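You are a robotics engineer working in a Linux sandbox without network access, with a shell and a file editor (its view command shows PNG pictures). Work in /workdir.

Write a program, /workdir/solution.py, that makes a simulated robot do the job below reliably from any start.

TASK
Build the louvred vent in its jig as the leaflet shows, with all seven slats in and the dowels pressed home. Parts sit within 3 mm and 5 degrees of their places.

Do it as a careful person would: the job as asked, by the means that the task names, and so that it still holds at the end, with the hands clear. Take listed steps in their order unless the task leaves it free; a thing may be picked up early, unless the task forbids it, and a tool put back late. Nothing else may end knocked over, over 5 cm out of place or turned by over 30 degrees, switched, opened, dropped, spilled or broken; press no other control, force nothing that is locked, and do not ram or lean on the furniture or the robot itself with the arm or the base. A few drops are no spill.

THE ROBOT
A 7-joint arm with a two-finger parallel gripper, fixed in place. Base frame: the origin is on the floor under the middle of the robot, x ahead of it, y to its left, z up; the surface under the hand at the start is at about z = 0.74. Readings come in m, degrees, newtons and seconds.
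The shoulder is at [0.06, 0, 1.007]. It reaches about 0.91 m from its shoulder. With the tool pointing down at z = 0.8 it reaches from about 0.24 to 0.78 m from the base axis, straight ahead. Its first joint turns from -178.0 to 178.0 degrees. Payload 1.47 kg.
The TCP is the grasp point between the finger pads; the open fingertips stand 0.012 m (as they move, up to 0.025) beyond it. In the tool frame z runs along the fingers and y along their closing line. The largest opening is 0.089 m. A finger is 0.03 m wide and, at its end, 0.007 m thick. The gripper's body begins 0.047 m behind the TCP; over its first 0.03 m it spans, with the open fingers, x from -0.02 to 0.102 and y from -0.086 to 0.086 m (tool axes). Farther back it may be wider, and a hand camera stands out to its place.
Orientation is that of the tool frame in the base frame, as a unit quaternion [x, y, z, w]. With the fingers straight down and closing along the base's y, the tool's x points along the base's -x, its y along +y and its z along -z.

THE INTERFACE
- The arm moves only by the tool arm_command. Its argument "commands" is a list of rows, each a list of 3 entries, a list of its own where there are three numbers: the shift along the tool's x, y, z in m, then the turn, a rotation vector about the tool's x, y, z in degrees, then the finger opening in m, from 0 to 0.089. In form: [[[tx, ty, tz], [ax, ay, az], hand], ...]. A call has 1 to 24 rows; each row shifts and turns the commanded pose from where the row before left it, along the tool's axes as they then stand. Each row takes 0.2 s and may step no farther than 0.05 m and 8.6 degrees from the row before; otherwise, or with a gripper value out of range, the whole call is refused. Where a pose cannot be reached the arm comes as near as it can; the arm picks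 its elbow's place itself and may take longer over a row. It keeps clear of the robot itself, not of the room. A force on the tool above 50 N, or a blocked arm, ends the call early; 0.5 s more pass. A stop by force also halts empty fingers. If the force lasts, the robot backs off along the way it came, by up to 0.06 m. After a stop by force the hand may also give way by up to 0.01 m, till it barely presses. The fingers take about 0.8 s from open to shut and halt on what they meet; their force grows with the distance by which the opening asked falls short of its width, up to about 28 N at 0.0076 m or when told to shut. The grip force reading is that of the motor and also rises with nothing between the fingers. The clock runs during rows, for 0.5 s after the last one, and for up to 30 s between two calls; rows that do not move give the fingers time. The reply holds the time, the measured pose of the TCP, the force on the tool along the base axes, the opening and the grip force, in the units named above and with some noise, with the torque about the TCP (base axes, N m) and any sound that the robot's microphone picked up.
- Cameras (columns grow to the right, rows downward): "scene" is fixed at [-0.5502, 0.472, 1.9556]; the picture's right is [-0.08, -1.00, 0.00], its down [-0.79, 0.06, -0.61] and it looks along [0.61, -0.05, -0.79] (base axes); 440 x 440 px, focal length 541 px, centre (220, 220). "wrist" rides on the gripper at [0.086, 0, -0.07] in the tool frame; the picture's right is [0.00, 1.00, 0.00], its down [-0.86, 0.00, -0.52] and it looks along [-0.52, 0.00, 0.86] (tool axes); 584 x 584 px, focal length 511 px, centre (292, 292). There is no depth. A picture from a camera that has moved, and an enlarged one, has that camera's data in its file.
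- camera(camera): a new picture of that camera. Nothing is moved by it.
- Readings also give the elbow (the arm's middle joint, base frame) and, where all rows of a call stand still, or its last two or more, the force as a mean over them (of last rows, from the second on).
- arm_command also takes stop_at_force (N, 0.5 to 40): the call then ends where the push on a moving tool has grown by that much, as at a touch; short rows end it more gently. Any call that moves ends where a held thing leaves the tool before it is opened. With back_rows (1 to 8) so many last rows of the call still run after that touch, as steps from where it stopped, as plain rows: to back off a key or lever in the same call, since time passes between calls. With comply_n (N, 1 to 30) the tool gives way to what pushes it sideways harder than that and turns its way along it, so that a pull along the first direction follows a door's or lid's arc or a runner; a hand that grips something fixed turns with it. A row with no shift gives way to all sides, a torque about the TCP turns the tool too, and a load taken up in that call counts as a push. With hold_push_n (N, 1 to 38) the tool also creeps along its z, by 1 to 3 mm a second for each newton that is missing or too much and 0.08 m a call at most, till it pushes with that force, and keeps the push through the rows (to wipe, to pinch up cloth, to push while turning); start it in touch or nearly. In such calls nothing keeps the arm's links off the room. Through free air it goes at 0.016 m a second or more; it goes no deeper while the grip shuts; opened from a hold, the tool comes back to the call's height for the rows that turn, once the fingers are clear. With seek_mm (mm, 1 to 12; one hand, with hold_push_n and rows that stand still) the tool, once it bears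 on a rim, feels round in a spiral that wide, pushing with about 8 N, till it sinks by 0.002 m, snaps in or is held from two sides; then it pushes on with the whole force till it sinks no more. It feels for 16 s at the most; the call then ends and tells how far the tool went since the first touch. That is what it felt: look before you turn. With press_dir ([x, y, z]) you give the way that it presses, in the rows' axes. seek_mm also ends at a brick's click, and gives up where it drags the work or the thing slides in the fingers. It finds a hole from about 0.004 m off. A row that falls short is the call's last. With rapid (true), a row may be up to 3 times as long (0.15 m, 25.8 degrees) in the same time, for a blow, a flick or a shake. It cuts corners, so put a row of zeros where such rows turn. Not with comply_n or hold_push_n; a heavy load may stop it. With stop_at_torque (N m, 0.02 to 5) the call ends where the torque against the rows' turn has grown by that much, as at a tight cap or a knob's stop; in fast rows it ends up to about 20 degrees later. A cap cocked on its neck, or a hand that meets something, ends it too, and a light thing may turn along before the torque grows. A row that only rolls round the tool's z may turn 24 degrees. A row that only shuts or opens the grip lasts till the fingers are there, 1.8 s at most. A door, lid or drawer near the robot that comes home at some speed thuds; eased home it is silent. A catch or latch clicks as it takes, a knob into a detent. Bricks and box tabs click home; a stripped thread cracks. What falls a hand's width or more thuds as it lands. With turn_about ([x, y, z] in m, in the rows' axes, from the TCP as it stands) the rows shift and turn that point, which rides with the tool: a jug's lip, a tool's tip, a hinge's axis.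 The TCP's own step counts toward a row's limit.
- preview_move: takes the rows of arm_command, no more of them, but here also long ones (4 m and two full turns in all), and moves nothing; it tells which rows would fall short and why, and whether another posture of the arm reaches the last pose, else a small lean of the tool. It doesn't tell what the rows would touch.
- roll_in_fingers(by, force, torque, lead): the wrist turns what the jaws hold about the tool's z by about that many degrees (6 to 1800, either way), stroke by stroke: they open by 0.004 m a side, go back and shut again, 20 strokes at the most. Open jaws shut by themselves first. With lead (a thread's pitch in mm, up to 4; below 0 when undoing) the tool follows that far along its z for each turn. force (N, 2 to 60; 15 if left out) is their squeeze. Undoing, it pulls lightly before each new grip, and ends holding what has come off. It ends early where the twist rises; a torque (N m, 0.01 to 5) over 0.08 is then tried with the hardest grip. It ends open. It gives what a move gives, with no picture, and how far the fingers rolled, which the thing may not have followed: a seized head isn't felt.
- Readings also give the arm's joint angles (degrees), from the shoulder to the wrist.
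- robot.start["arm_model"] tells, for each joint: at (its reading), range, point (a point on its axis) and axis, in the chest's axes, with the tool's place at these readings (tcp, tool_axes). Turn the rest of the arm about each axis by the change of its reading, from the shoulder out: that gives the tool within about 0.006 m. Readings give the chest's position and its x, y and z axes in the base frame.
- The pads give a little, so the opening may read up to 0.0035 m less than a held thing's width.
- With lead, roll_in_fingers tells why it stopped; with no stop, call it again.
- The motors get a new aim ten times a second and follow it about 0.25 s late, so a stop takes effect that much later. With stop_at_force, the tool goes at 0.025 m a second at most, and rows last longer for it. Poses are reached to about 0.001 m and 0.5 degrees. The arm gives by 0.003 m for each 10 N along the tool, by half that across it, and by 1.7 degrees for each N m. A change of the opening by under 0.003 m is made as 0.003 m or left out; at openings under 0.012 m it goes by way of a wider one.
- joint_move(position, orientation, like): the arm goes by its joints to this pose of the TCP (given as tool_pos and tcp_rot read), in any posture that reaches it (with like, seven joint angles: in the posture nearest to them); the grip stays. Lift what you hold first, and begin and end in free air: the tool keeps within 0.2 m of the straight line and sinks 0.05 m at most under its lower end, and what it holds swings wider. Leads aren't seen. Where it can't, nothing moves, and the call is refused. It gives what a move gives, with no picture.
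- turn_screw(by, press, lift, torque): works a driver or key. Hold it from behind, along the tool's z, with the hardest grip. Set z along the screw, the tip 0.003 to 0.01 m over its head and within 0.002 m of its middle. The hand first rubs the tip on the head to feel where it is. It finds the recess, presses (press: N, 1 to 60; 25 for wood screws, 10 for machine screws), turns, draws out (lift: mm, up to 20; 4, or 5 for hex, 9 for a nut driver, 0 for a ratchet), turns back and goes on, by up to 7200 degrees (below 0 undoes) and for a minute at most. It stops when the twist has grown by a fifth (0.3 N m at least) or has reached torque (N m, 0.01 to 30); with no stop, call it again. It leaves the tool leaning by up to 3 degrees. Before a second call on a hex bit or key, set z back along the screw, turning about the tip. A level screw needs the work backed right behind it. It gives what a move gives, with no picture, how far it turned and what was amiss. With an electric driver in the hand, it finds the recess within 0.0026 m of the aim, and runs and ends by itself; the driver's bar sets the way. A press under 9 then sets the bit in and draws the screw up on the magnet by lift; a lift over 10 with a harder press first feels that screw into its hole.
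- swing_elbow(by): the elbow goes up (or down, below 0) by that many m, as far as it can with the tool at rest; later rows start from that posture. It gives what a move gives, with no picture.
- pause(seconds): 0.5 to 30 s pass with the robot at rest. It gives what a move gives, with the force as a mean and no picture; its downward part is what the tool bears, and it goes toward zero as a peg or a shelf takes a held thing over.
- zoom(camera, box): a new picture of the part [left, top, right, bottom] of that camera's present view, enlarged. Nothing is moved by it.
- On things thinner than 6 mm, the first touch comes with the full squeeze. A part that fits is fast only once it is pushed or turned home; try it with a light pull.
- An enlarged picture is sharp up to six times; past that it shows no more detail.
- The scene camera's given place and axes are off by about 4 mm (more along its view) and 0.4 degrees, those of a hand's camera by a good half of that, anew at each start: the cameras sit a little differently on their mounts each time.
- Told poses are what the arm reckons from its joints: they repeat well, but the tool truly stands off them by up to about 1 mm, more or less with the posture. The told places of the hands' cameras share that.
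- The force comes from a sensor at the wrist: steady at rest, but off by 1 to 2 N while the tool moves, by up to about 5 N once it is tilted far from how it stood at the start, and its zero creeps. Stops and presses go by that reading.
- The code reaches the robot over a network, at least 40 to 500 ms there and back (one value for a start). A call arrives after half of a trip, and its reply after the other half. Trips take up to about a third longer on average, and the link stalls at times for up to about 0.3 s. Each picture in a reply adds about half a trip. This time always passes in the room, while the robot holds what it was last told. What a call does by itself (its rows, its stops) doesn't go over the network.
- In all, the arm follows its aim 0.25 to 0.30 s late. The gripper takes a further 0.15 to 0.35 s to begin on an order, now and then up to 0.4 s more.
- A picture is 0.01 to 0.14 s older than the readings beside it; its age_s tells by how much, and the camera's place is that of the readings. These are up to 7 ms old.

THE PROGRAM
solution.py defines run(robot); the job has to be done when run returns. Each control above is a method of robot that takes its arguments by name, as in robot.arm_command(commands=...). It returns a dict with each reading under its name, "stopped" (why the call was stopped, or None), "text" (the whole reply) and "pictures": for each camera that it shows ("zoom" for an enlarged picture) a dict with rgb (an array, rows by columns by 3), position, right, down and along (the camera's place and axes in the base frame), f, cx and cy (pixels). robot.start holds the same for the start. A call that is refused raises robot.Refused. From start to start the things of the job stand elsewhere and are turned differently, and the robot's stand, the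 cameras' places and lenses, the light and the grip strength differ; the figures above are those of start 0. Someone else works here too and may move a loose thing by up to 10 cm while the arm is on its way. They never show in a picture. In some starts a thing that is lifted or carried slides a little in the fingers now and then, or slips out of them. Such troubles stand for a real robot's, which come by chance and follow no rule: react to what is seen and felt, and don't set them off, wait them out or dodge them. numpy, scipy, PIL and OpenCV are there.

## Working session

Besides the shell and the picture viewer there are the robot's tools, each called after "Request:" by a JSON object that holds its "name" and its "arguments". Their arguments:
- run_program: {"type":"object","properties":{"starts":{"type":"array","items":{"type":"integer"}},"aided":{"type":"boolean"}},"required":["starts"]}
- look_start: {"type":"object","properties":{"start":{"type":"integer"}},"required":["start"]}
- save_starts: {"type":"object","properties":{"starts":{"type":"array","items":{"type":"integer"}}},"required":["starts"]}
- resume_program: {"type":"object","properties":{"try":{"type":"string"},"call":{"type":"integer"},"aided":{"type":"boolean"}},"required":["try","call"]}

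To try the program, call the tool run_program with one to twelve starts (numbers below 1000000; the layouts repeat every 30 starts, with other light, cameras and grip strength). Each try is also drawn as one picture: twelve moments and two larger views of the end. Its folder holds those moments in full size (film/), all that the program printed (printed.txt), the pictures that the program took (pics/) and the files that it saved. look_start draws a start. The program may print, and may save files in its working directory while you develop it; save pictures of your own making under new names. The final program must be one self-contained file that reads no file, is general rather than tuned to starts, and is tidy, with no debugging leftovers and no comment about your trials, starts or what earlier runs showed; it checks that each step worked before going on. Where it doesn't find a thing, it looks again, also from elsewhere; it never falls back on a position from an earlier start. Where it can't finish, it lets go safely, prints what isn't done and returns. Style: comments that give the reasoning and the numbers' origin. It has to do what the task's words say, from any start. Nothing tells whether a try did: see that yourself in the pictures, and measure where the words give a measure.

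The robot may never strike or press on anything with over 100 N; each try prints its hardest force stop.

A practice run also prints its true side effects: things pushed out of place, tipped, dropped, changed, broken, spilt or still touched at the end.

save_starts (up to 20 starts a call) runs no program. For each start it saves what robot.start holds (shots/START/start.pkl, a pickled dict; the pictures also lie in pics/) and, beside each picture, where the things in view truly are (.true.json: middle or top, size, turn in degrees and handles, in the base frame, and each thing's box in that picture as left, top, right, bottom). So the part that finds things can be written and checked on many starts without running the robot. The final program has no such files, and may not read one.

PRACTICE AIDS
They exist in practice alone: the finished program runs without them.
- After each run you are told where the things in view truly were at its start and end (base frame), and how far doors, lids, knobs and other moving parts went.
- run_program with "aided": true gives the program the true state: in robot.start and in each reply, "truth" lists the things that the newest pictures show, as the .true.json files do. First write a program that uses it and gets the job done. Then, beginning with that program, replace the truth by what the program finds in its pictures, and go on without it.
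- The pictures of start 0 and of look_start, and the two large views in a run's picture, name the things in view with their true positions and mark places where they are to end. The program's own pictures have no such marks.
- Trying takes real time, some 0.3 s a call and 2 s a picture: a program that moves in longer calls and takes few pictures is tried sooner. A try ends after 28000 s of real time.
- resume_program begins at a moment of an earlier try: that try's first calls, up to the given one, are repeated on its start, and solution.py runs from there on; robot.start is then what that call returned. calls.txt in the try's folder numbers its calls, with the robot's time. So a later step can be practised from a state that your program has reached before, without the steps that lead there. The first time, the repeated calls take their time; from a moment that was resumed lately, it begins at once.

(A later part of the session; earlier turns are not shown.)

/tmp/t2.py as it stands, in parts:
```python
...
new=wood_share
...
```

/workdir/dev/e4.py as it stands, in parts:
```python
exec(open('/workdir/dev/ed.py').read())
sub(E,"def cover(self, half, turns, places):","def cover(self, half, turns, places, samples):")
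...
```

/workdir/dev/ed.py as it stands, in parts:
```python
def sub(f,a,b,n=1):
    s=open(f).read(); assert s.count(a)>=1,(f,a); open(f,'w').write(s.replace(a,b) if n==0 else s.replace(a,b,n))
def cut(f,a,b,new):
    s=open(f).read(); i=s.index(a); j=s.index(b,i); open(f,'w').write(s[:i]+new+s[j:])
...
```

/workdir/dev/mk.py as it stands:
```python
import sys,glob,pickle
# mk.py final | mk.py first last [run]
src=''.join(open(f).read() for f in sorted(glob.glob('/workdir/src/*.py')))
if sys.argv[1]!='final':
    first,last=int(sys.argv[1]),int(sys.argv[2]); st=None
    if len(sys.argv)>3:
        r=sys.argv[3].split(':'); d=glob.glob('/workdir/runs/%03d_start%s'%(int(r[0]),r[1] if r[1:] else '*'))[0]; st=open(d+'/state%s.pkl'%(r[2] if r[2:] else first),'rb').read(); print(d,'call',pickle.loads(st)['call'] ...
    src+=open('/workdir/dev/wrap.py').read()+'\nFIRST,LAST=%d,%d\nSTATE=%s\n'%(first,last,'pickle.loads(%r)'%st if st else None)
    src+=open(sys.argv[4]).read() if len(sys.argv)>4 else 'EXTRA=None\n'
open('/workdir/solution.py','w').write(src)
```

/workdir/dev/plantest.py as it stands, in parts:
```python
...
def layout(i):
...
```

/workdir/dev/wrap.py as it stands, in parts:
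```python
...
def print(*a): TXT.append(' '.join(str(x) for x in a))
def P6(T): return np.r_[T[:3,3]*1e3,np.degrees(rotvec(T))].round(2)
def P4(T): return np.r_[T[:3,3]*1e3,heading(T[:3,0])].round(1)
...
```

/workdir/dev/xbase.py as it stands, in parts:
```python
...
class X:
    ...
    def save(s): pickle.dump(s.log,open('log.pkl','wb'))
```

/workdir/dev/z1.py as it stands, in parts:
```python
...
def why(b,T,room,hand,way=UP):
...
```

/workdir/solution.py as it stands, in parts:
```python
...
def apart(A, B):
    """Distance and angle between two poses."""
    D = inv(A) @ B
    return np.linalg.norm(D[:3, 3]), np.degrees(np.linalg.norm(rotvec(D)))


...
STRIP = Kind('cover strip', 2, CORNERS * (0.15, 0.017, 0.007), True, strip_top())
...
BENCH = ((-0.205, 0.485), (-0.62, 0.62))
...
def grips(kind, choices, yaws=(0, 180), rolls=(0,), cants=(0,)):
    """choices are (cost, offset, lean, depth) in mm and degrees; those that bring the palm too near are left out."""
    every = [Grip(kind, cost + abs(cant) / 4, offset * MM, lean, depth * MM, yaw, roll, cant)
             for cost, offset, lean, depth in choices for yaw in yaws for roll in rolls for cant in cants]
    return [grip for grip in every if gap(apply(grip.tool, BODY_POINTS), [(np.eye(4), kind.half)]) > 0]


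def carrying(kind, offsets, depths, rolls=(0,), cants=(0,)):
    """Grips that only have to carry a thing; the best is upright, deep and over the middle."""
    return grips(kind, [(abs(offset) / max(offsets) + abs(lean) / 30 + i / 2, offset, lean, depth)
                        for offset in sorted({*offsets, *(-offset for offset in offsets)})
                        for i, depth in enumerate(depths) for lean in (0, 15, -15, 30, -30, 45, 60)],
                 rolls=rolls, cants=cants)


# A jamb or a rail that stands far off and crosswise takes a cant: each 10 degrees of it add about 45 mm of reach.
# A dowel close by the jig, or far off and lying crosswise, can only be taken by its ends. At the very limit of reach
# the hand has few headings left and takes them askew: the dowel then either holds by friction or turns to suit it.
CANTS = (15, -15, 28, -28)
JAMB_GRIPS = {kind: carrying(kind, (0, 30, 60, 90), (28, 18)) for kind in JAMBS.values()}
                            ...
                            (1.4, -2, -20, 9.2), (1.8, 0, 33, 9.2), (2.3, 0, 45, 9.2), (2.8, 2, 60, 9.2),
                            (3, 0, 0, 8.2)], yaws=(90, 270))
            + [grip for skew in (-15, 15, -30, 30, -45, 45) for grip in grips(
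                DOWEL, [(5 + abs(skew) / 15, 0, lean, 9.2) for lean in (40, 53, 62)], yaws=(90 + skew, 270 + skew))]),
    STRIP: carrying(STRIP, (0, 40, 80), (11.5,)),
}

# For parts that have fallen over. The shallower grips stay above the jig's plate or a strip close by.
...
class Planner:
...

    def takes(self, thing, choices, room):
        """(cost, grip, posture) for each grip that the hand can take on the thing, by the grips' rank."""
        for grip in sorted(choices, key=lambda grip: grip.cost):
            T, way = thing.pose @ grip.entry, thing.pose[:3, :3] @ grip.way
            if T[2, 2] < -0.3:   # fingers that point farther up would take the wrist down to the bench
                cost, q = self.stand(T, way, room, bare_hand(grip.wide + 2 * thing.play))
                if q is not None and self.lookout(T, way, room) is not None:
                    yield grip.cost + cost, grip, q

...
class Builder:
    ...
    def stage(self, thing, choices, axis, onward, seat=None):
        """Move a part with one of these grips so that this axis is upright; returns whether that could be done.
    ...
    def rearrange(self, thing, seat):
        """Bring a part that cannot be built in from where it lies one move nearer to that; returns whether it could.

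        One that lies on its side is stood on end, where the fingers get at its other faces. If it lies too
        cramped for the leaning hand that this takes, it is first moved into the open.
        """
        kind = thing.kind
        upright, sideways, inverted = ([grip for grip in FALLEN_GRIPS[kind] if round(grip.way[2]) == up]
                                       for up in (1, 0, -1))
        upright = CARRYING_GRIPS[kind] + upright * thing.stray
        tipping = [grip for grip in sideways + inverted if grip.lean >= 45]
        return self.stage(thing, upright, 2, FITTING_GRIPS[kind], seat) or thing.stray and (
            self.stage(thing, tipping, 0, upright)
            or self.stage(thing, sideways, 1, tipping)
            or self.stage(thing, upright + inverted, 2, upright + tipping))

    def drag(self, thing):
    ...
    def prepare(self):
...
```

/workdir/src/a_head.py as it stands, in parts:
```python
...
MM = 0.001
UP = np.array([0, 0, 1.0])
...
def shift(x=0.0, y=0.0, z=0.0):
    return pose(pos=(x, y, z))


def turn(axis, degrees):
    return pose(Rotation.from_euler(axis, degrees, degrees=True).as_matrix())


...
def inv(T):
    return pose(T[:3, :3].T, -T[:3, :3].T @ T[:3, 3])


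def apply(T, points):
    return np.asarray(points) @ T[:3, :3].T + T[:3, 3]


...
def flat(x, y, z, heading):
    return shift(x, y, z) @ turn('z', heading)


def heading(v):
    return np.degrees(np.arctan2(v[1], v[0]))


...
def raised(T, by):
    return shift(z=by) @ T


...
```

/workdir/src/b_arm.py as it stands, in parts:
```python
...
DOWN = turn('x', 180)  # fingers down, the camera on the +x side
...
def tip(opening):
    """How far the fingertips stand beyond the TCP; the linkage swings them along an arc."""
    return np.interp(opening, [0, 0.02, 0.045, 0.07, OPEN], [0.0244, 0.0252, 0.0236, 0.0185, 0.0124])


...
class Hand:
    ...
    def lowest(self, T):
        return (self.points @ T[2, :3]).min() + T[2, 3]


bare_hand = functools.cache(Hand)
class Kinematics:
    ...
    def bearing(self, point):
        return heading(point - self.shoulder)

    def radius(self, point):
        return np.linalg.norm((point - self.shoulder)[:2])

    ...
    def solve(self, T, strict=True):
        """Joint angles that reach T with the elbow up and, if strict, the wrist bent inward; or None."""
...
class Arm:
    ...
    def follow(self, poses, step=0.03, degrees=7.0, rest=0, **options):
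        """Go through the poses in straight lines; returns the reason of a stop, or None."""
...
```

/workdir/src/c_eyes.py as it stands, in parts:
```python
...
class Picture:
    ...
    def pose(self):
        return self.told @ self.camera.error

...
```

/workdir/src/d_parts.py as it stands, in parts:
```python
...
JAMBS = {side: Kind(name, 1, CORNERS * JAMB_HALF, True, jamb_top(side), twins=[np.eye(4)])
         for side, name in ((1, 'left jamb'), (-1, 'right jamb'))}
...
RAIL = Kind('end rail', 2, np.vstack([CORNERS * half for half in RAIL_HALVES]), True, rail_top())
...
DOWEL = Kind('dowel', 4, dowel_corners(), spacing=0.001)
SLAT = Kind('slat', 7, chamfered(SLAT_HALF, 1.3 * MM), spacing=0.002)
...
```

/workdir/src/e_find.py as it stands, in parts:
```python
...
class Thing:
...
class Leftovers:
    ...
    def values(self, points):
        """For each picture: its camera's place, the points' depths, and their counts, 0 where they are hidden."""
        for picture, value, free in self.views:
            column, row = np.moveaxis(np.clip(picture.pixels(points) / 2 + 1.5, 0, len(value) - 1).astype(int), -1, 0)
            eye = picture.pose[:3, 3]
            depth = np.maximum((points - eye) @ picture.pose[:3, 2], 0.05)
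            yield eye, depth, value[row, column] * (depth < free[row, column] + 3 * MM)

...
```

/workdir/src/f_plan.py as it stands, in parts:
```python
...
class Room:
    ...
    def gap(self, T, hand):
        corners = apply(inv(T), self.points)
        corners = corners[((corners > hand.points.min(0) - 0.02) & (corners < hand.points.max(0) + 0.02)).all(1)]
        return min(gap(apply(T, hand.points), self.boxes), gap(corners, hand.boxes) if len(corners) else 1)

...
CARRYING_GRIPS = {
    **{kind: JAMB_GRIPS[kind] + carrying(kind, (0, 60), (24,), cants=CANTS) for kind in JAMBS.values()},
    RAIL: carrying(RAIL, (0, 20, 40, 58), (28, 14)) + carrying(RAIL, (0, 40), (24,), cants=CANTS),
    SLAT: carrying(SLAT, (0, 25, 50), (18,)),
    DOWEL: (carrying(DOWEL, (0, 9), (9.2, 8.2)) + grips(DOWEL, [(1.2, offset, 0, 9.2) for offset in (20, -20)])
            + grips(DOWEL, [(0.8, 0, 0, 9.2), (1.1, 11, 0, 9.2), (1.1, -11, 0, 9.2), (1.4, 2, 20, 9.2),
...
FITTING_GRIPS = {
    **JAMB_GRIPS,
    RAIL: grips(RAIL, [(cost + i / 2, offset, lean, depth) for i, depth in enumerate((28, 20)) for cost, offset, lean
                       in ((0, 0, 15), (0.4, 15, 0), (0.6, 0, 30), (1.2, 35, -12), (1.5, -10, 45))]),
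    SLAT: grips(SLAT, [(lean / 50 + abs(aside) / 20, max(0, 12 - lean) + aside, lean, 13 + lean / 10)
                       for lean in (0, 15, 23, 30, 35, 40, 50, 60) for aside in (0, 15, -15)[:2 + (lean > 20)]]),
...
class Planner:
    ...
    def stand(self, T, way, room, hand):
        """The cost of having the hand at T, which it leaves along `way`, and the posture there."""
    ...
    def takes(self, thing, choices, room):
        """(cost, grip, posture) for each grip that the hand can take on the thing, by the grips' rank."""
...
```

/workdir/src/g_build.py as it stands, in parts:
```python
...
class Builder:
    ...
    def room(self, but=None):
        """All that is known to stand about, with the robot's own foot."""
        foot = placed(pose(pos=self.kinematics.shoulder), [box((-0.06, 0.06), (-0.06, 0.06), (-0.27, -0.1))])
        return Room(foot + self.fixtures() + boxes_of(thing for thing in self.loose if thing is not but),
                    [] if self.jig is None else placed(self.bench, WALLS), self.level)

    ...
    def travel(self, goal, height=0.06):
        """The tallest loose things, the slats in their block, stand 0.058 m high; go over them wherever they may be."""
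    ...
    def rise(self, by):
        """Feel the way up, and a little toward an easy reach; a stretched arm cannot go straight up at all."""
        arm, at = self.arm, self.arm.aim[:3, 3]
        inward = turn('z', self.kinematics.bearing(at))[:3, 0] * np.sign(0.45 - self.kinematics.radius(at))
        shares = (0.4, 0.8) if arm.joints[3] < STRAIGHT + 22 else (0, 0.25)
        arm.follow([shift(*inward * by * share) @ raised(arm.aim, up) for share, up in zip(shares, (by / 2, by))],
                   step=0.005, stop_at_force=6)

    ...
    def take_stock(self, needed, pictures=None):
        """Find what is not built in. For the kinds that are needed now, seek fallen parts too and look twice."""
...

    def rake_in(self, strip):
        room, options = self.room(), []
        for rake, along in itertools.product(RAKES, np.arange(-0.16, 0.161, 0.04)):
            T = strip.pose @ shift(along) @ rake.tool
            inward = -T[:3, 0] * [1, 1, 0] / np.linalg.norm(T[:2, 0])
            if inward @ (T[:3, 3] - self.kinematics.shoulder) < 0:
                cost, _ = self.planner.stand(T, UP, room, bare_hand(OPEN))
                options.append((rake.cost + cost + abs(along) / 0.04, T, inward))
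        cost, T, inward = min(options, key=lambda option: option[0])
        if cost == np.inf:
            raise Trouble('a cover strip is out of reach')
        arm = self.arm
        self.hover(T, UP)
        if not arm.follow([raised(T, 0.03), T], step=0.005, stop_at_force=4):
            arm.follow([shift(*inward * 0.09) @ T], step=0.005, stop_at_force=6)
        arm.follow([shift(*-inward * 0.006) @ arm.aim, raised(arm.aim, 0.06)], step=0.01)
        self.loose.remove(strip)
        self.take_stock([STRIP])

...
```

```bash
cd /workdir && python - <<'E'
import glob,re
from PIL import Image
d='runs/060_start54/'
cams=[l.split()[0] for l in open(d+'calls.txt') if 'camera' in l]
pics=sorted(p for p in glob.glob(d+'pics/*_wrist.png') if '000_' not in p)
print(len(cams),len(pics))
m=dict(zip(cams,pics))
sel=['508','515','528','531']
print([m[s] for s in sel])
im=Image.new('RGB',(1168,1168))
for i,s in enumerate(sel): im.paste(Image.open(m[s]),(584*(i%2),584*(i//2)))
im.save('/tmp/m.png')
E
cat > dev/z5.py <<'E'
__name__='x'; exec(open('/workdir/dev/z1.py').read())
b=layout(24); print(P4(b.jig),P4(b.leaflet),[(t.kind.name,P4(t.pose)) for t in b.loose if t.kind is DOWEL])
b.loose=[t for t in b.loose if t.kind not in (DOWEL,SLAT,RAIL,*JAMBS.values())]
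for x,y,a in((.724,.427,92+90),(.747,.462,19+90),(.724,.427,92),(.747,.462,19)):
    th=Thing(DOWEL,flat(x,y,b.level+.005,a)); room=b.room(); K=b.kinematics
    print(P4(th.pose),'leaflet frame',P4(inv(b.leaflet)@th.pose),'jig',P4(inv(b.jig)@th.pose),'r',K.radius(th.pose[:3,3]),'bearing',K.bearing(th.pose[:3,3]))
    for name,D in(('carry',CARRYING_GRIPS),('fit',FITTING_GRIPS)):
        o=[]
        for g in D[DOWEL]:
            T=th.pose@g.entry; w=why(b,T,room,bare_hand(g.wide))
            if w!='ik': o.append('%d/%d/h%d/w%d:%s'%(g.lean,g.pivot[0]*1e3,heading(T[:3,0]),g.width*1e3,w))
        print(' ',name,len(D[DOWEL]),*o)
E
OMP_NUM_THREADS=1 python dev/z5.py
```

```text
167 167
['runs/060_start54/pics/562_wrist.png', 'runs/060_start54/pics/570_wrist.png', 'runs/060_start54/pics/583_wrist.png', 'runs/060_start54/pics/586_wrist.png']
[346.5 361.  752.   45. ] [492.43 545.8  744.42  49.89] [('dowel', array([682.54, 375.26, 745.  , 142.55])), ('dowel', array([ 725.4 ,  430.08,  745.  , -177.07]))]
[ 724.  427.  745. -178.] leaflet frame [  58.31 -253.65    0.49  132.11] jig [ 313.6  -220.26   -7.    137.  ] r 0.7895001013299491 bearing 32.750051776563254
  carry 142 30/9/h1/w10:gap-16 -30/-9/h-178/w10:gap-16 45/9/h1/w10:gap-7 60/9/h2/w10:gap-6 30/9/h1/w10:gap-16 -30/-9/h-178/w10:gap-16 45/9/h1/w10:gap-8 60/9/h2/w10:gap-6 30/0/h1/w10:gap-16 -30/0/h-178/w10:gap-16 45/0/h1/w10:gap-14 60/0/h2/w10:gap-6 30/0/h1/w10:gap-16 -30/0/h-178/w10:gap-16 45/0/h1/w10:gap-15 60/0/h2/w10:gap-6 30/-9/h1/w10:gap-16 -30/9/h-178/w10:gap-16 45/-9/h1/w10:gap-16 60/-9/h2/w10:gap-10 30/-9/h1/w10:gap-16 -30/9/h-178/w10:gap-16 45/-9/h1/w10:gap-16 60/-9/h2/w10:gap-10 45/0/h91/w32:ikl(q4=33,q6=60) 60/0/h92/w32:gap12 40/0/h77/w32:gap10 53/0/h77/w32:gap11 62/0/h77/w32:gap5 40/0/h61/w30:gap-0 53/0/h61/w30:gap6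 62/0/h61/w30:gap-0 40/0/h47/w27:ikl(q4=73,q6=11) 53/0/h47/w27:ikl(q4=71,q6=10) 62/0/h47/w27:ikl(q4=74,q6=19)
  fit 6 60/7/h2/w10:gap-6 55/7/h1/w10:gap-6 63/7/h2/w10:gap-6
[747. 462. 745. 109.] leaflet frame [  99.9  -248.69    0.42   59.11] jig [ 354.61 -211.78   -7.     64.  ] r 0.8279525409104076 bearing 33.92614353425949
  carry 142 33/0/h18/w32:gap-20 45/0/h18/w32:gap-16 60/0/h18/w32:gap-16 40/0/h4/w32:link42 53/0/h4/w32:link46 62/0/h4/w32:link46 40/0/h33/w32:ikl(q4=61,q6=11) 53/0/h33/w32:ikl(q4=70,q6=-12) 62/0/h33/w32:ikl(q4=71,q6=-26) 53/0/h-11/w30:link23 62/0/h-11/w30:link19 40/0/h49/w30:gap-16 53/0/h49/w30:ikl(q4=59,q6=11) 62/0/h49/w30:ikl(q4=60,q6=16) 40/0/h64/w27:gap-7 53/0/h64/w27:gap-6 62/0/h64/w27:gap-6
  fit 6
[724. 427. 745.  92.] leaflet frame [  58.31 -253.65    0.49   42.11] jig [ 313.6  -220.26   -7.     47.  ] r 0.7895001013299491 bearing 32.750051776563254
  carry 142 45/-9/h92/w10:ikl(q4=38,q6=59) 60/-9/h92/w10:gap21 45/-9/h92/w10:ikl(q4=38,q6=59) 60/-9/h92/w10:gap22 45/0/h92/w10:ikl(q4=34,q6=60) 60/0/h92/w10:gap22 45/0/h92/w10:ikl(q4=34,q6=60) 60/0/h92/w10:gap22 60/9/h92/w10:ikl(q4=36,q6=62) 60/9/h92/w10:ikl(q4=37,q6=62) 20/0/h1/w32:ikl(q4=34,q6=54) -20/0/h-178/w32:ikl(q4=34,q6=54) 33/0/h1/w32:gap-16 45/0/h1/w32:gap-14 60/0/h1/w32:gap-6 40/0/h-12/w32:gap-16 53/0/h-12/w32:gap-9 62/0/h-12/w32:gap-6 40/0/h16/w32:gap-14 53/0/h16/w32:ikl(q4=71,q6=12) 62/0/h16/w32:ikl(q4=74,q6=20) 53/0/h-28/w30:ikl(q4=32,q6=63) 62/0/h-28/w30:ikl(q4=33,q6=66) 40/0/h32/w30:ikl(q4=78,q6=2) 53/0/h32/w30:ikl(q4=85,q6=-20) 62/0/h32/w30:ikl(q4=85,q6=-33) 40/0/h46/w27:ikl(q4=73,q6=11) 53/0/h46/w27:ikl(q4=71,q6=10) 62/0/h46/w27:ikl(q4=74,q6=19)
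  fit 6 60/-7/h92/w10:gap22 55/-7/h92/w10:gap25 63/-7/h92/w10:gap16
[747. 462. 745.  19.] leaflet frame [  99.9  -248.69    0.42  -30.89] jig [ 354.61 -211.78   -7.    -26.  ] r 0.8279525409104076 bearing 33.92614353425949
  carry 142 30/-9/h19/w10:gap-18 45/-9/h19/w10:ikl(q4=63,q6=12) 60/-9/h19/w10:gap-15 30/-9/h19/w10:gap-19 45/-9/h19/w10:ikl(q4=63,q6=12) 60/-9/h19/w10:gap-16 30/0/h19/w10:link47 -30/0/h-161/w10:link47 45/0/h19/w10:gap-16 60/0/h19/w10:gap-16 30/0/h19/w10:link48 -30/0/h-161/w10:link48 45/0/h19/w10:gap-16 60/0/h19/w10:gap-16 -30/-9/h-161/w10:gap-18 45/9/h19/w10:gap-17 60/9/h19/w10:gap-14 -30/-9/h-161/w10:gap-19 45/9/h19/w10:gap-16 60/9/h19/w10:gap-15 53/0/h79/w30:gap-1 62/0/h79/w30:gap4 40/0/h64/w27:gap-7 53/0/h64/w27:gap-6 62/0/h64/w27:gap-6
  fit 6 60/-7/h19/w10:gap-16 55/-7/h19/w10:ikl(q4=61,q6=11) 63/-7/h19/w10:ikl(q4=63,q6=17)
```

View /tmp/m.png

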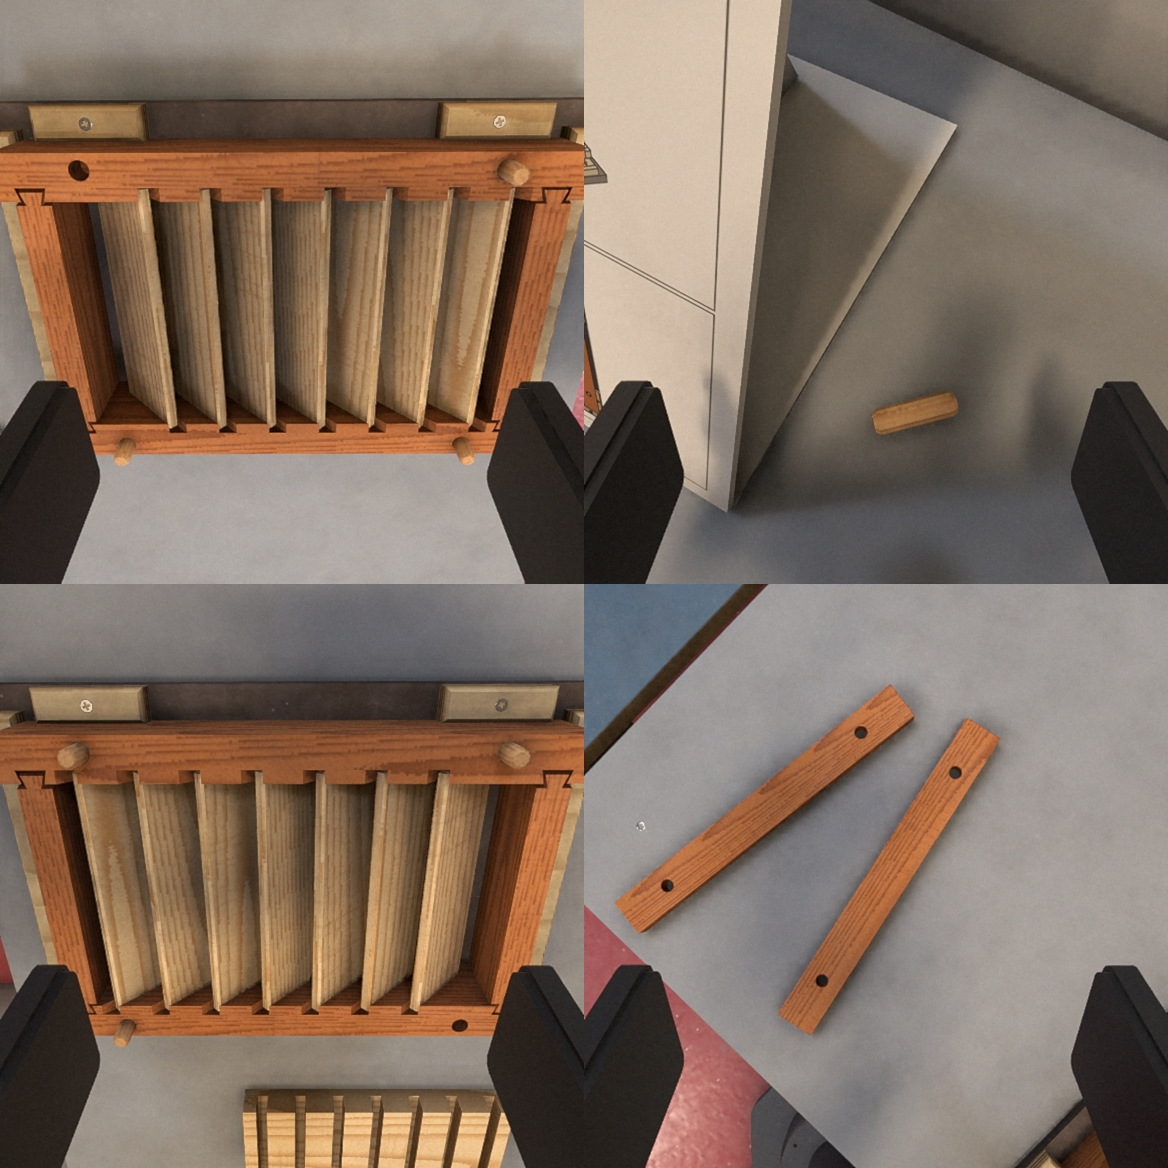

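```bash
cd /workdir && sed -n 90,140p dev/wrap.py; cat dev/ed.py; cat dev/lib.py; ls dev/*.py | tr '\n' ' '; ls runs/057_start24/*.pkl runs/055_start169/*.pkl runs/05[34]_*/*.pkl 2>/dev/null | tr '\n' ' '
```

```text
Builder.take_stock=_take_stock
def save_state(b,name):
    th=lambda t:(t.kind.name,t.pose,t.stray)
    pickle.dump(dict(call=NCALL[0],err=b.camera.error,gain=b.camera.gain,level=b.level,jig=b.jig,leaflet=b.leaflet,loose=[th(t) for t in b.loose],built={n:th(t) for n,t in b.built.items()},aim=b.arm.aim,opening=b.arm.opening,model=MODEL[0]),open(name,'wb'))
def load_state(b,d):
    K={k.name:k for k in KINDS}; th=lambda t:Thing(K[t[0]],*t[1:])
    b.camera.error,b.level,b.jig,b.leaflet=d['err'],d['level'],d['jig'],d['leaflet']; b.loose=[th(t) for t in d['loose']]; b.built={n:th(t) for n,t in d['built'].items()}
    b.camera.gain=d['gain']; b.measured_up=True; b.done=set(b.built)
    b.arm.aim,b.arm.opening=d['aim'],d['opening']; NCALL[0]=d['call']
_pb=Builder.put_back
def _put_back(s):
    try: return _pb(s)
    except Trouble as t: print('    put_back failed:',t,s.arm.joints.round()); raise
Builder.put_back=_put_back
MODEL=[None]; SKIP=(); NAMES=list(STEPS); T0=time.time(); NTR=[0]
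Builder.to_do=lambda s:[n for i,n in enumerate(NAMES) if n not in s.done and FIRST<=i<LAST and i not in SKIP]
_bi=Builder.build_in
def _build_in(s,name):
    i=NAMES.index(name); save_state(s,'state%d.pkl'%i if not os.path.exists('state%d.pkl'%i) else 'state%d_%d.pkl'%(i,NTR[0])); print('STEP',i,name,'call',NCALL[0],'t',s.arm.reply['time_s'],'real',round(time.time()-T0)); _bi(s,name)
Builder.build_in=_build_in
_rec=Builder.recover
def _recover(s):
    NTR[0]+=1; print('  recover call',NCALL[0],'w',s.arm.reply['width'],P4(s.arm.measured),s.arm.joints.round()); s.robot.camera(camera='scene'); s.snap(); _rec(s)
Builder.recover=_recover
import os
def run(robot):
    robot=Spy(robot)
    if STATE: robot.start={**robot.start,**STATE['model']}
    MODEL[0]={k:robot.start[k] for k in('arm_model','chest position')}
    b=Builder(robot)
    try:
        if STATE: load_state(b,STATE)
        if EXTRA: EXTRA(b)
        b.work()
        if b.to_do(): print('Not done',b.to_do()[0]); b.free_hand(); b.rise(0.1)
        save_state(b,'state%d.pkl'%LAST); print('END call',NCALL[0],'t',b.arm.reply['time_s'],'real',round(time.time()-T0))
    except Exception: print(traceback.format_exc())
    pickle.dump(LOG,open('log.pkl','wb')); open('log.txt','w').write('\n'.join(TXT)+'\n')
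    builtins.print('; '.join(t[:70] if t[:3]!='Tra' else t[-120:] for t in TXT if t[:3] in('Tro','Tra','END','Not'))[:600])
_trace('draw_out',lambda s,r,idle:print('  drawn out',idle,s.arm.reply['ft_force']))
def sub(f,a,b,n=1):
    s=open(f).read(); assert s.count(a)>=1,(f,a); open(f,'w').write(s.replace(a,b) if n==0 else s.replace(a,b,n))
def cut(f,a,b,new):
    s=open(f).read(); i=s.index(a); j=s.index(b,i); open(f,'w').write(s[:i]+new+s[j:])
A,B,C,D,E,F,G=['/workdir/src/'+n+'.py' for n in('a_head','b_arm','c_eyes','d_parts','e_find','f_plan','g_build')]
W='/workdir/dev/wrap.py'
import glob,pickle,sys,time,json
for f in sorted(glob.glob('/workdir/src/*.py')): exec(compile(open(f).read(),f,'exec'))
np.set_printoptions(precision=3,suppress=True,linewidth=200)
sys.path.insert(0,'/workdir/dev')
from meas import hcat,vcat,show,grid
def rundir(n): return glob.glob('/workdir/runs/%03d_start%s'%(int(str(n).split(':')[0]),(str(n).split(':')+['*'])[1]))[0]
def load(n): return pickle.load(open(rundir(n)+'/log.pkl','rb'))
def P6(T): return np.r_[T[:3,3]*1e3,np.degrees(rotvec(T))].round(2)
def P4(T): return np.r_[T[:3,3]*1e3,heading(T[:3,0])].round(2)
def overlay(pic,items,k=1,crop=None):
    im=u8(pic.rgb)
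    im=cv2.resize(im,None,fx=k,fy=k,interpolation=cv2.INTER_CUBIC)
    for e,T in items:
        p=pic.profiles(moved(T,e),np.linspace(-.001,.001,5),WOOD,())[0]
        for u,v in (pic.pixels(p)+.5)*k-.5:
            if 0<=u<im.shape[1]-1 and 0<=v<im.shape[0]-1: cv2.circle(im,(int(round(u)),int(round(v))),0 if k<2 else 1,(0,255,255),-1)
    if crop: im=im[crop[1]*k:crop[3]*k,crop[0]*k:crop[2]*k]
    return np.ascontiguousarray(im)
def ortho(pic,F,ru,rv,res):
    a,b=np.meshgrid(np.arange(ru[0],ru[1],res),np.arange(rv[0],rv[1],res))
    uv=pic.pixels(apply(F,np.dstack([a,b,0*a]))).astype(np.float32)
    return cv2.remap(u8(pic.rgb),uv[...,0],uv[...,1],cv2.INTER_LINEAR)
def u8(a): return np.where(np.isfinite(a),a,np.float32([0,0,70])).astype(np.uint8)
dev/d1.py dev/d2.py dev/d3.py dev/e1.py dev/e2.py dev/e3.py dev/e4.py dev/ed.py dev/f1.py dev/f2.py dev/f3.py dev/h1.py dev/h10.py dev/h11.py dev/h12.py dev/h2.py dev/h3.py dev/h4.py dev/h5.py dev/h6.py dev/h7.py dev/h8.py dev/h9.py dev/jigs.py dev/kin.py dev/lib.py dev/m2.py dev/m3.py dev/meas.py dev/mk.py dev/mont.py dev/ov.py dev/plantest.py dev/s1.py dev/sets.py dev/st1.py dev/st2.py dev/st3.py dev/st4.py dev/sv.py dev/sw1.py dev/sw2.py dev/t1.py dev/t2.py dev/t3.py dev/t4.py dev/t5.py dev/t6.py dev/why.py dev/wrap.py dev/x1.py dev/x2.py dev/x3.py dev/x4.py dev/x5.py dev/x6.py dev/x7.py dev/x8.py dev/x9.py dev/x_slat.py dev/xbase.py dev/y1.py dev/y2.py dev/y3.py dev/y4.py dev/z0.py dev/z1.py dev/z2.py dev/z3.py dev/z4.py dev/z5.py 
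```

```bash
cd /workdir && python - <<'E'
exec(open('/workdir/dev/ed.py').read())
sub(G,'''    def rake_in(self, strip):''','''    def sweep_in(self, dowel):
        """Push a dowel inward with the shut fingertips of a leaning hand; returns whether there is a way to do so.

        With the hand rolled a quarter turn, a finger's broad back meets it.
        """
        arm, room, hand, options = self.arm, self.room(dowel), bare_hand(0), []
        points, outward = apply(dowel.pose, DOWEL.points), self.kinematics.bearing(dowel.pose[:3, 3])
        for a, lean, roll in itertools.product(range(-60, 61, 15), (20, 30, 38, 45), (90, -90, 0)):
            T = turn('z', outward + a) @ DOWN @ turn('y', lean) @ turn('z', roll)
            tips = apply(T, hand.points)
            tips = tips[tips[:, 2] < hand.lowest(T) + 0.01]
            for b in (0, 25, -25, 50, -50, 75, -75):
                way, middles = -turn('z', outward + b)[:3, 0], points.mean(0) - tips.mean(0)
                behind = (tips @ way).max() + middles @ way - (points @ way).min() + 0.006
                start = shift(*(middles - behind * way)[:2], self.level + 1.5 * MM - hand.lowest(T)) @ T
                cost = abs(b) / 25 + abs(a - b if roll else abs(a - b) - 90) / 30
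                if gap(points + 0.06 * way + 0.005 * UP, room.boxes) > 0.015:
                    options.append((cost, start, 0.06 * way))
        best, best_cost = None, np.inf
        for cost, start, by in sorted(options, key=lambda option: option[0]):
            for share in (0, 0.5, 1):
                if cost < best_cost:
                    cost += self.planner.stand(shift(*share * by) @ start, UP, room, hand)[0] / 3
            if cost < best_cost:
                best, best_cost = (start, by), cost
        if best is None:
            return False
        start, by = best
        arm.opening = 0
        self.travel(raised(start, 0.025))
        if arm.follow([raised(start, -0.008)], step=0.001, stop_at_force=3):
            arm.follow([raised(arm.measured, 1.5 * MM)], rest=1)
            arm.follow([shift(*by) @ arm.aim], step=0.004, stop_at_force=6)
            arm.follow([shift(*-0.1 * by) @ arm.aim])
        self.rise(0.04)
        dowel.stray = True
        self.take_stock([DOWEL])
        return True

    def rake_in(self, strip):''')
E
cat > dev/z6.py <<'E'
__name__='x'; exec(open('/workdir/dev/z1.py').read())
class Stop(Exception): pass
def sweep_plan(b,th):
    def tr(T,*a): b._T=T; raise Stop
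    b.travel=tr
    try: return b.sweep_in(th)
    except Stop: return True
if sys.argv[0].endswith('z6.py'):
  b=layout(24)
  b.loose=[t for t in b.loose if t.kind not in (DOWEL,SLAT,RAIL,*JAMBS.values())]
  for x,y,a in((.724,.427,92+90),(.747,.462,19+90),(.724,.427,92),(.747,.462,19)):
    th=Thing(DOWEL,flat(x,y,b.level+.005,a)); t0=time.time(); r=sweep_plan(b,th); T=b._T
    print(P4(th.pose),r,'z',T[:3,2],'x',T[:3,0],'tip',(apply(T,(0,0,tip(0)))-th.pose[:3,3])*1e3,b.kinematics.solve(raised(T,-.025)).round() if r else '',round(time.time()-t0,1))
E
OMP_NUM_THREADS=1 python dev/z6.py; ls runs/05[2-9]*/state*.pkl | head -20
```

```text
[ 724.  427.  745. -178.] True z [ 0.3238  0.6286 -0.7071] x [ 0.889  -0.4579  0.    ] tip [21.8001 35.3798 26.4497] [31. 69.  0. 57. 59. 26. 10.] 0.2
[747. 462. 745. 109.] False z [ 0.3238  0.6286 -0.7071] x [ 0.889  -0.4579  0.    ] tip [-1.1999  0.3798 26.4497]  0.4
[724. 427. 745.  92.] True z [ 0.3238  0.6286 -0.7071] x [ 0.889  -0.4579  0.    ] tip [23.3484 37.8338 26.4497] [31. 69.  0. 56. 58. 26. 11.] 0.2
[747. 462. 745.  19.] False z [ 0.3238  0.6286 -0.7071] x [ 0.889  -0.4579  0.    ] tip [ 0.3484  2.8338 26.4497]  0.5
runs/056_start166/state0.pkl
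runs/056_start166/stateS12.pkl
runs/056_start166/stateS13.pkl
runs/056_start166/stateS22.pkl
runs/056_start166/stateS31.pkl
runs/056_start168/state0.pkl
runs/056_start168/stateS12.pkl
runs/056_start168/stateS13.pkl
runs/056_start168/stateS22.pkl
runs/056_start169/state0.pkl
runs/056_start169/stateS12.pkl
runs/056_start169/stateS13.pkl
runs/056_start184/state0.pkl
runs/056_start184/stateS12.pkl
runs/056_start184/stateS13.pkl
runs/056_start184/stateS22.pkl
runs/059_start22/state0.pkl
runs/059_start22/state1.pkl
runs/059_start22/state10.pkl
runs/059_start22/state11.pkl
```

```bash
cd /workdir && cat > dev/z7.py <<'E'
__name__='x'; exec(open('/workdir/dev/z6.py').read())
REG=[g for g in CARRYING_GRIPS[DOWEL] if g.cost<5]; SK=[g for g in CARRYING_GRIPS[DOWEL] if g.cost>=5]
b=layout(int(sys.argv[1])); K=b.kinematics
b.loose=[t for t in b.loose if t.kind not in (DOWEL,SLAT,RAIL,*JAMBS.values())]
room=b.room(); print('leaflet',P4(inv(b.jig)@b.leaflet),'shoulder',apply(inv(b.jig),K.shoulder))
for x in np.arange(.22,.40,.03):
    row=[]
    for y in np.arange(-.16,-.45,-.04):
        p=apply(b.bench,(x,y,.005)); s=''
        if gap(p[None],room.boxes)<.02: row.append('          '); continue
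        for a in range(0,180,30):
            th=Thing(DOWEL,flat(*p,K.bearing(p)+a))
            if next(b.planner.takes(th,REG,room),None): s+='.'
            else:
                k=next(b.planner.takes(th,SK,room),None) is not None; w=sweep_plan(b,th)
                s+='B' if k and w else 'k' if k else 's' if w else '#'
        row.append('%3d %s'%(K.radius(p)*1e3,s))
    print('%.2f'%x,*row,sep=' | ',flush=True)
E
(OMP_NUM_THREADS=1 python dev/z7.py 24 > /tmp/a.txt & OMP_NUM_THREADS=1 python dev/z7.py 19 > /tmp/b.txt; wait); cat /tmp/a.txt /tmp/b.txt
```

```text
leaflet [233.86  27.48  -7.58   4.89] shoulder [-0.4579 -0.0528  0.255 ]
0.22 | 686 ...... | 693 ...... | 703 ...... | 714 ...... | 728 ...... | 744 ...... | 761 ...... | 780 ......
0.25 |            |            | 732 ...... | 743 ...... | 756 ...... | 771 ...... | 788 ...... | 806 ......
0.28 |            |            | 761 ...B.. | 772 ...... | 784 ...... | 799 ...... | 815 ...... | 833 ......
0.31 |            | 781 ##.### | 790 B..B.B | 800 ...... | 813 ...... | 827 ...... | 842 s..B.. | 860 #..k..
0.34 |            | 811 ###### | 819 B.sB.B | 829 ..B..B | 841 ...... | 855 ...B.. | 870 #.kkk. | 886 ######
0.37 |            | 840 ###### | 848 #.kk.k | 858 ..kk.k | 869 #.kkkk | 883 ###### | 897 ###### | 914 ######
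0.40 |            | 870 ###### | 878 ###### | 887 ###### | 898 ###### | 911 ###### | 925 ###### | 941 ######
leaflet [223.75  92.61  -7.39 -13.44] shoulder [-0.5081 -0.1514  0.2553]
0.22 | 728 B..B.. | 729 ...... | 733 ...... | 739 ...... | 747 ...... | 757 ...... | 769 ...... | 783 ......
0.25 | 758 B..BB. | 759 ...B.. | 763 ...... | 768 ...... | 776 ...... | 786 ...... | 797 ...... | 811 ......
0.28 | 788 k..kkk | 789 .....B | 793 ...... | 798 ...... | 805 ...... | 815 ...... | 826 ...... | 839 ......
0.31 |            | 819 ..B..B | 822 ..B..B | 828 ...... | 835 ...... | 844 s..B.. | 854 ...B.. | 867 ..kkk.
0.34 |            | 849 #.kk.k | 852 s.BB.B | 857 ..kk.B | 864 ..k.k. | 873 .##### | 883 ###### | 895 ######
0.37 |            | 879 ###### | 882 ###### | 887 ###### | 894 ###### | 902 ###### | 912 ###### | 924 ######
0.40 | 908 ###### | 909 ###### | 912 ###### | 917 ###### | 923 ###### | 931 ###### | 941 ###### | 952 ######
```

```bash
cd /workdir && python - <<'E'
exec(open('/workdir/dev/ed.py').read())
sub(F,'''# A dowel close by the jig, or far off and lying crosswise, can only be taken by its ends. At the very limit of reach
# the hand has few headings left and takes them askew: the dowel then either holds by friction or turns to suit it.
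''','''# A dowel close by the jig, or far off and lying crosswise, can only be taken by its ends.
''')
sub(F,'''yaws=(90, 270))
            + [grip for skew in (-15, 15, -30, 30, -45, 45) for grip in grips(
                DOWEL, [(5 + abs(skew) / 15, 0, lean, 9.2) for lean in (40, 53, 62)], yaws=(90 + skew, 270 + skew))]),
    STRIP: carrying(STRIP, (0, 40, 80), (11.5,)),
}
''','''yaws=(90, 270))),
    STRIP: carrying(STRIP, (0, 40, 80), (11.5,)),
}

# At the very limit of reach the hand has few headings left and takes a dowel's ends askew. The dowel may hold by
# friction or turn to suit the pads, but it may also be squeezed out, so this is the last resort.
SKEWED_GRIPS = [grip for skew in (-15, 15, -30, 30, -45, 45) for grip in grips(
    DOWEL, [(abs(skew) / 15, 0, lean, 9.2) for lean in (40, 53, 62)], yaws=(90 + skew, 270 + skew))]
''')
sub(G,'''    def takes(self, thing, choices, room):
        """The grips that can be taken on a thing, but for those that were tried in vain."""
        fresh = [grip for grip in choices
                 if not any(np.less(apart(thing.pose @ grip.entry, T), (0.008, 8)).all() for T in self.tried)]
        return self.planner.takes(thing, fresh, room)
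''','''    def untried(self, T):
        return not any(np.less(apart(T, other), (0.008, 8)).all() for other in self.tried)

    def takes(self, thing, choices, room):
        """The grips that can be taken on a thing, but for those that were tried in vain."""
        return self.planner.takes(thing, [grip for grip in choices if self.untried(thing.pose @ grip.entry)], room)
''')
sub(G,'''        return self.stage(thing, upright, 2, FITTING_GRIPS[kind], seat) or thing.stray and (
            self.stage(thing, tipping, 0, upright)
            or self.stage(thing, sideways, 1, tipping)
            or self.stage(thing, upright + inverted, 2, upright + tipping))
''','''        if self.stage(thing, upright, 2, FITTING_GRIPS[kind], seat):
            return True
        if kind is DOWEL and (self.kinematics.radius(thing.pose[:3, 3]) > 0.65 and self.sweep_in(thing)
                              or self.stage(thing, SKEWED_GRIPS, 2, FITTING_GRIPS[kind], seat)):
            return True
        return thing.stray and (self.stage(thing, tipping, 0, upright) or self.stage(thing, sideways, 1, tipping)
                                or self.stage(thing, upright + inverted, 2, upright + tipping))
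''')
cut(G,'    def sweep_in(self, dowel):','    def rake_in(self, strip):','''    def sweeps(self, dowel, room):
        """(cost, pose, shift) for ways to push a dowel 60 mm with the shut fingertips, from 6 mm behind it.

        The best go straight inward and meet it with a finger's broad back: ahead of a hand that is rolled
        a quarter turn, or else to its side.
        """
        hand, points = bare_hand(0), apply(dowel.pose, DOWEL.points)
        outward = self.kinematics.bearing(dowel.pose[:3, 3])
        for a, lean, roll in itertools.product(range(-60, 61, 15), (20, 30, 38, 45), (90, -90, 0)):
            T = turn('z', outward + a) @ DOWN @ turn('y', lean) @ turn('z', roll)
            tips = apply(T, hand.points)
            tips = tips[tips[:, 2] < hand.lowest(T) + 0.01]
            for b in range(-75, 76, 25):
                way, offset = -turn('z', outward + b)[:3, 0], points.mean(0) - tips.mean(0)
                offset -= way * (((tips + offset) @ way).max() - (points @ way).min() + 0.006)
                on_bench = apply(inv(self.bench), dowel.pose[:3, 3] + 0.06 * way)[:2, None] - BENCH
                if (on_bench * [1, -1]).min() > 0.08 and gap(points + 0.06 * way + 0.005 * UP, room.boxes) > 0.015:
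                    yield (abs(b) / 25 + abs(a - b if roll else abs(a - b) - 90) / 30,
                           shift(*offset[:2], self.level + 1.5 * MM - hand.lowest(T)) @ T, 0.06 * way)

    def sweep_in(self, dowel):
        """Push a dowel that lies too far off for any grip nearer; returns whether there is a way to do so."""
        arm, room = self.arm, self.room(dowel)
        options = [(cost + np.mean([self.planner.stand(shift(*part * by) @ T, UP, room, bare_hand(0))[0]
                                    for part in (0, 0.5, 1)]), T, by)
                   for cost, T, by in self.sweeps(dowel, room) if self.untried(T)]
        cost, T, by = min(options, key=lambda option: option[0], default=(np.inf, None, None))
        if cost == np.inf:
            return False
        self.tried.append(T)
        arm.opening = 0
        self.travel(raised(T, 0.025))
        if arm.follow([raised(T, -0.008)], step=0.001, stop_at_force=3):   # feel for the bench
            arm.follow([raised(arm.measured, 1.5 * MM)], rest=1)
            arm.follow([shift(*by) @ arm.aim], step=0.004, stop_at_force=6)
            arm.follow([shift(*-0.1 * by) @ arm.aim])
        self.rise(0.04)
        dowel.stray = True
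        self.take_stock([DOWEL])
        return True

''')
E
OMP_NUM_THREADS=1 python dev/z6.py
cat > dev/x10.py <<'E'

def EXTRA(b):
    b.prepare()
    for k in range(3):
        th=max((t for t in b.loose if t.kind is DOWEL),key=lambda t:b.kinematics.radius(t.pose[:3,3]))
        print('SWEEP',P4(th.pose),'r',b.kinematics.radius(th.pose[:3,3]))
        try: print('SWEPT',b.sweep_in(th),[(P4(t.pose).round().tolist(),round(b.kinematics.radius(t.pose[:3,3]),3)) for t in b.loose if t.kind is DOWEL], P6(b.tried[-1]) if b.tried else '', b.tried[-1][:3,2] if b.tried else '')
        except Trouble as t: print('Trouble',t); b.rise(.04)
E
python dev/mk.py 0 0 && python - <<'E'
s=open('/workdir/solution.py').read().replace('EXTRA=None\n',open('/workdir/dev/x10.py').read()); open('/workdir/solution.py','w').write(s)
E
tail -12 solution.py
```

```text
[ 724.  427.  745. -178.] True z [ 0.3238  0.6286 -0.7071] x [ 0.889  -0.4579  0.    ] tip [21.8001 35.3798 26.4497] [31. 69.  0. 57. 59. 26. 10.] 4.0
[747. 462. 745. 109.] False z [ 0.3238  0.6286 -0.7071] x [ 0.889  -0.4579  0.    ] tip [-1.1999  0.3798 26.4497]  1.8
[724. 427. 745.  92.] False z [ 0.3238  0.6286 -0.7071] x [ 0.889  -0.4579  0.    ] tip [21.8001 35.3798 26.4497]  3.9
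[747. 462. 745.  19.] False z [ 0.3238  0.6286 -0.7071] x [ 0.889  -0.4579  0.    ] tip [-1.1999  0.3798 26.4497]  1.9
_trace('draw_out',lambda s,r,idle:print('  drawn out',idle,s.arm.reply['ft_force']))

FIRST,LAST=0,0
STATE=None

def EXTRA(b):
    b.prepare()
    for k in range(3):
        th=max((t for t in b.loose if t.kind is DOWEL),key=lambda t:b.kinematics.radius(t.pose[:3,3]))
        print('SWEEP',P4(th.pose),'r',b.kinematics.radius(th.pose[:3,3]))
        try: print('SWEPT',b.sweep_in(th),[(P4(t.pose).round().tolist(),round(b.kinematics.radius(t.pose[:3,3]),3)) for t in b.loose if t.kind is DOWEL], P6(b.tried[-1]) if b.tried else '', b.tried[-1][:3,2] if b.tried else '')
        except Trouble as t: print('Trouble',t); b.rise(.04)
```

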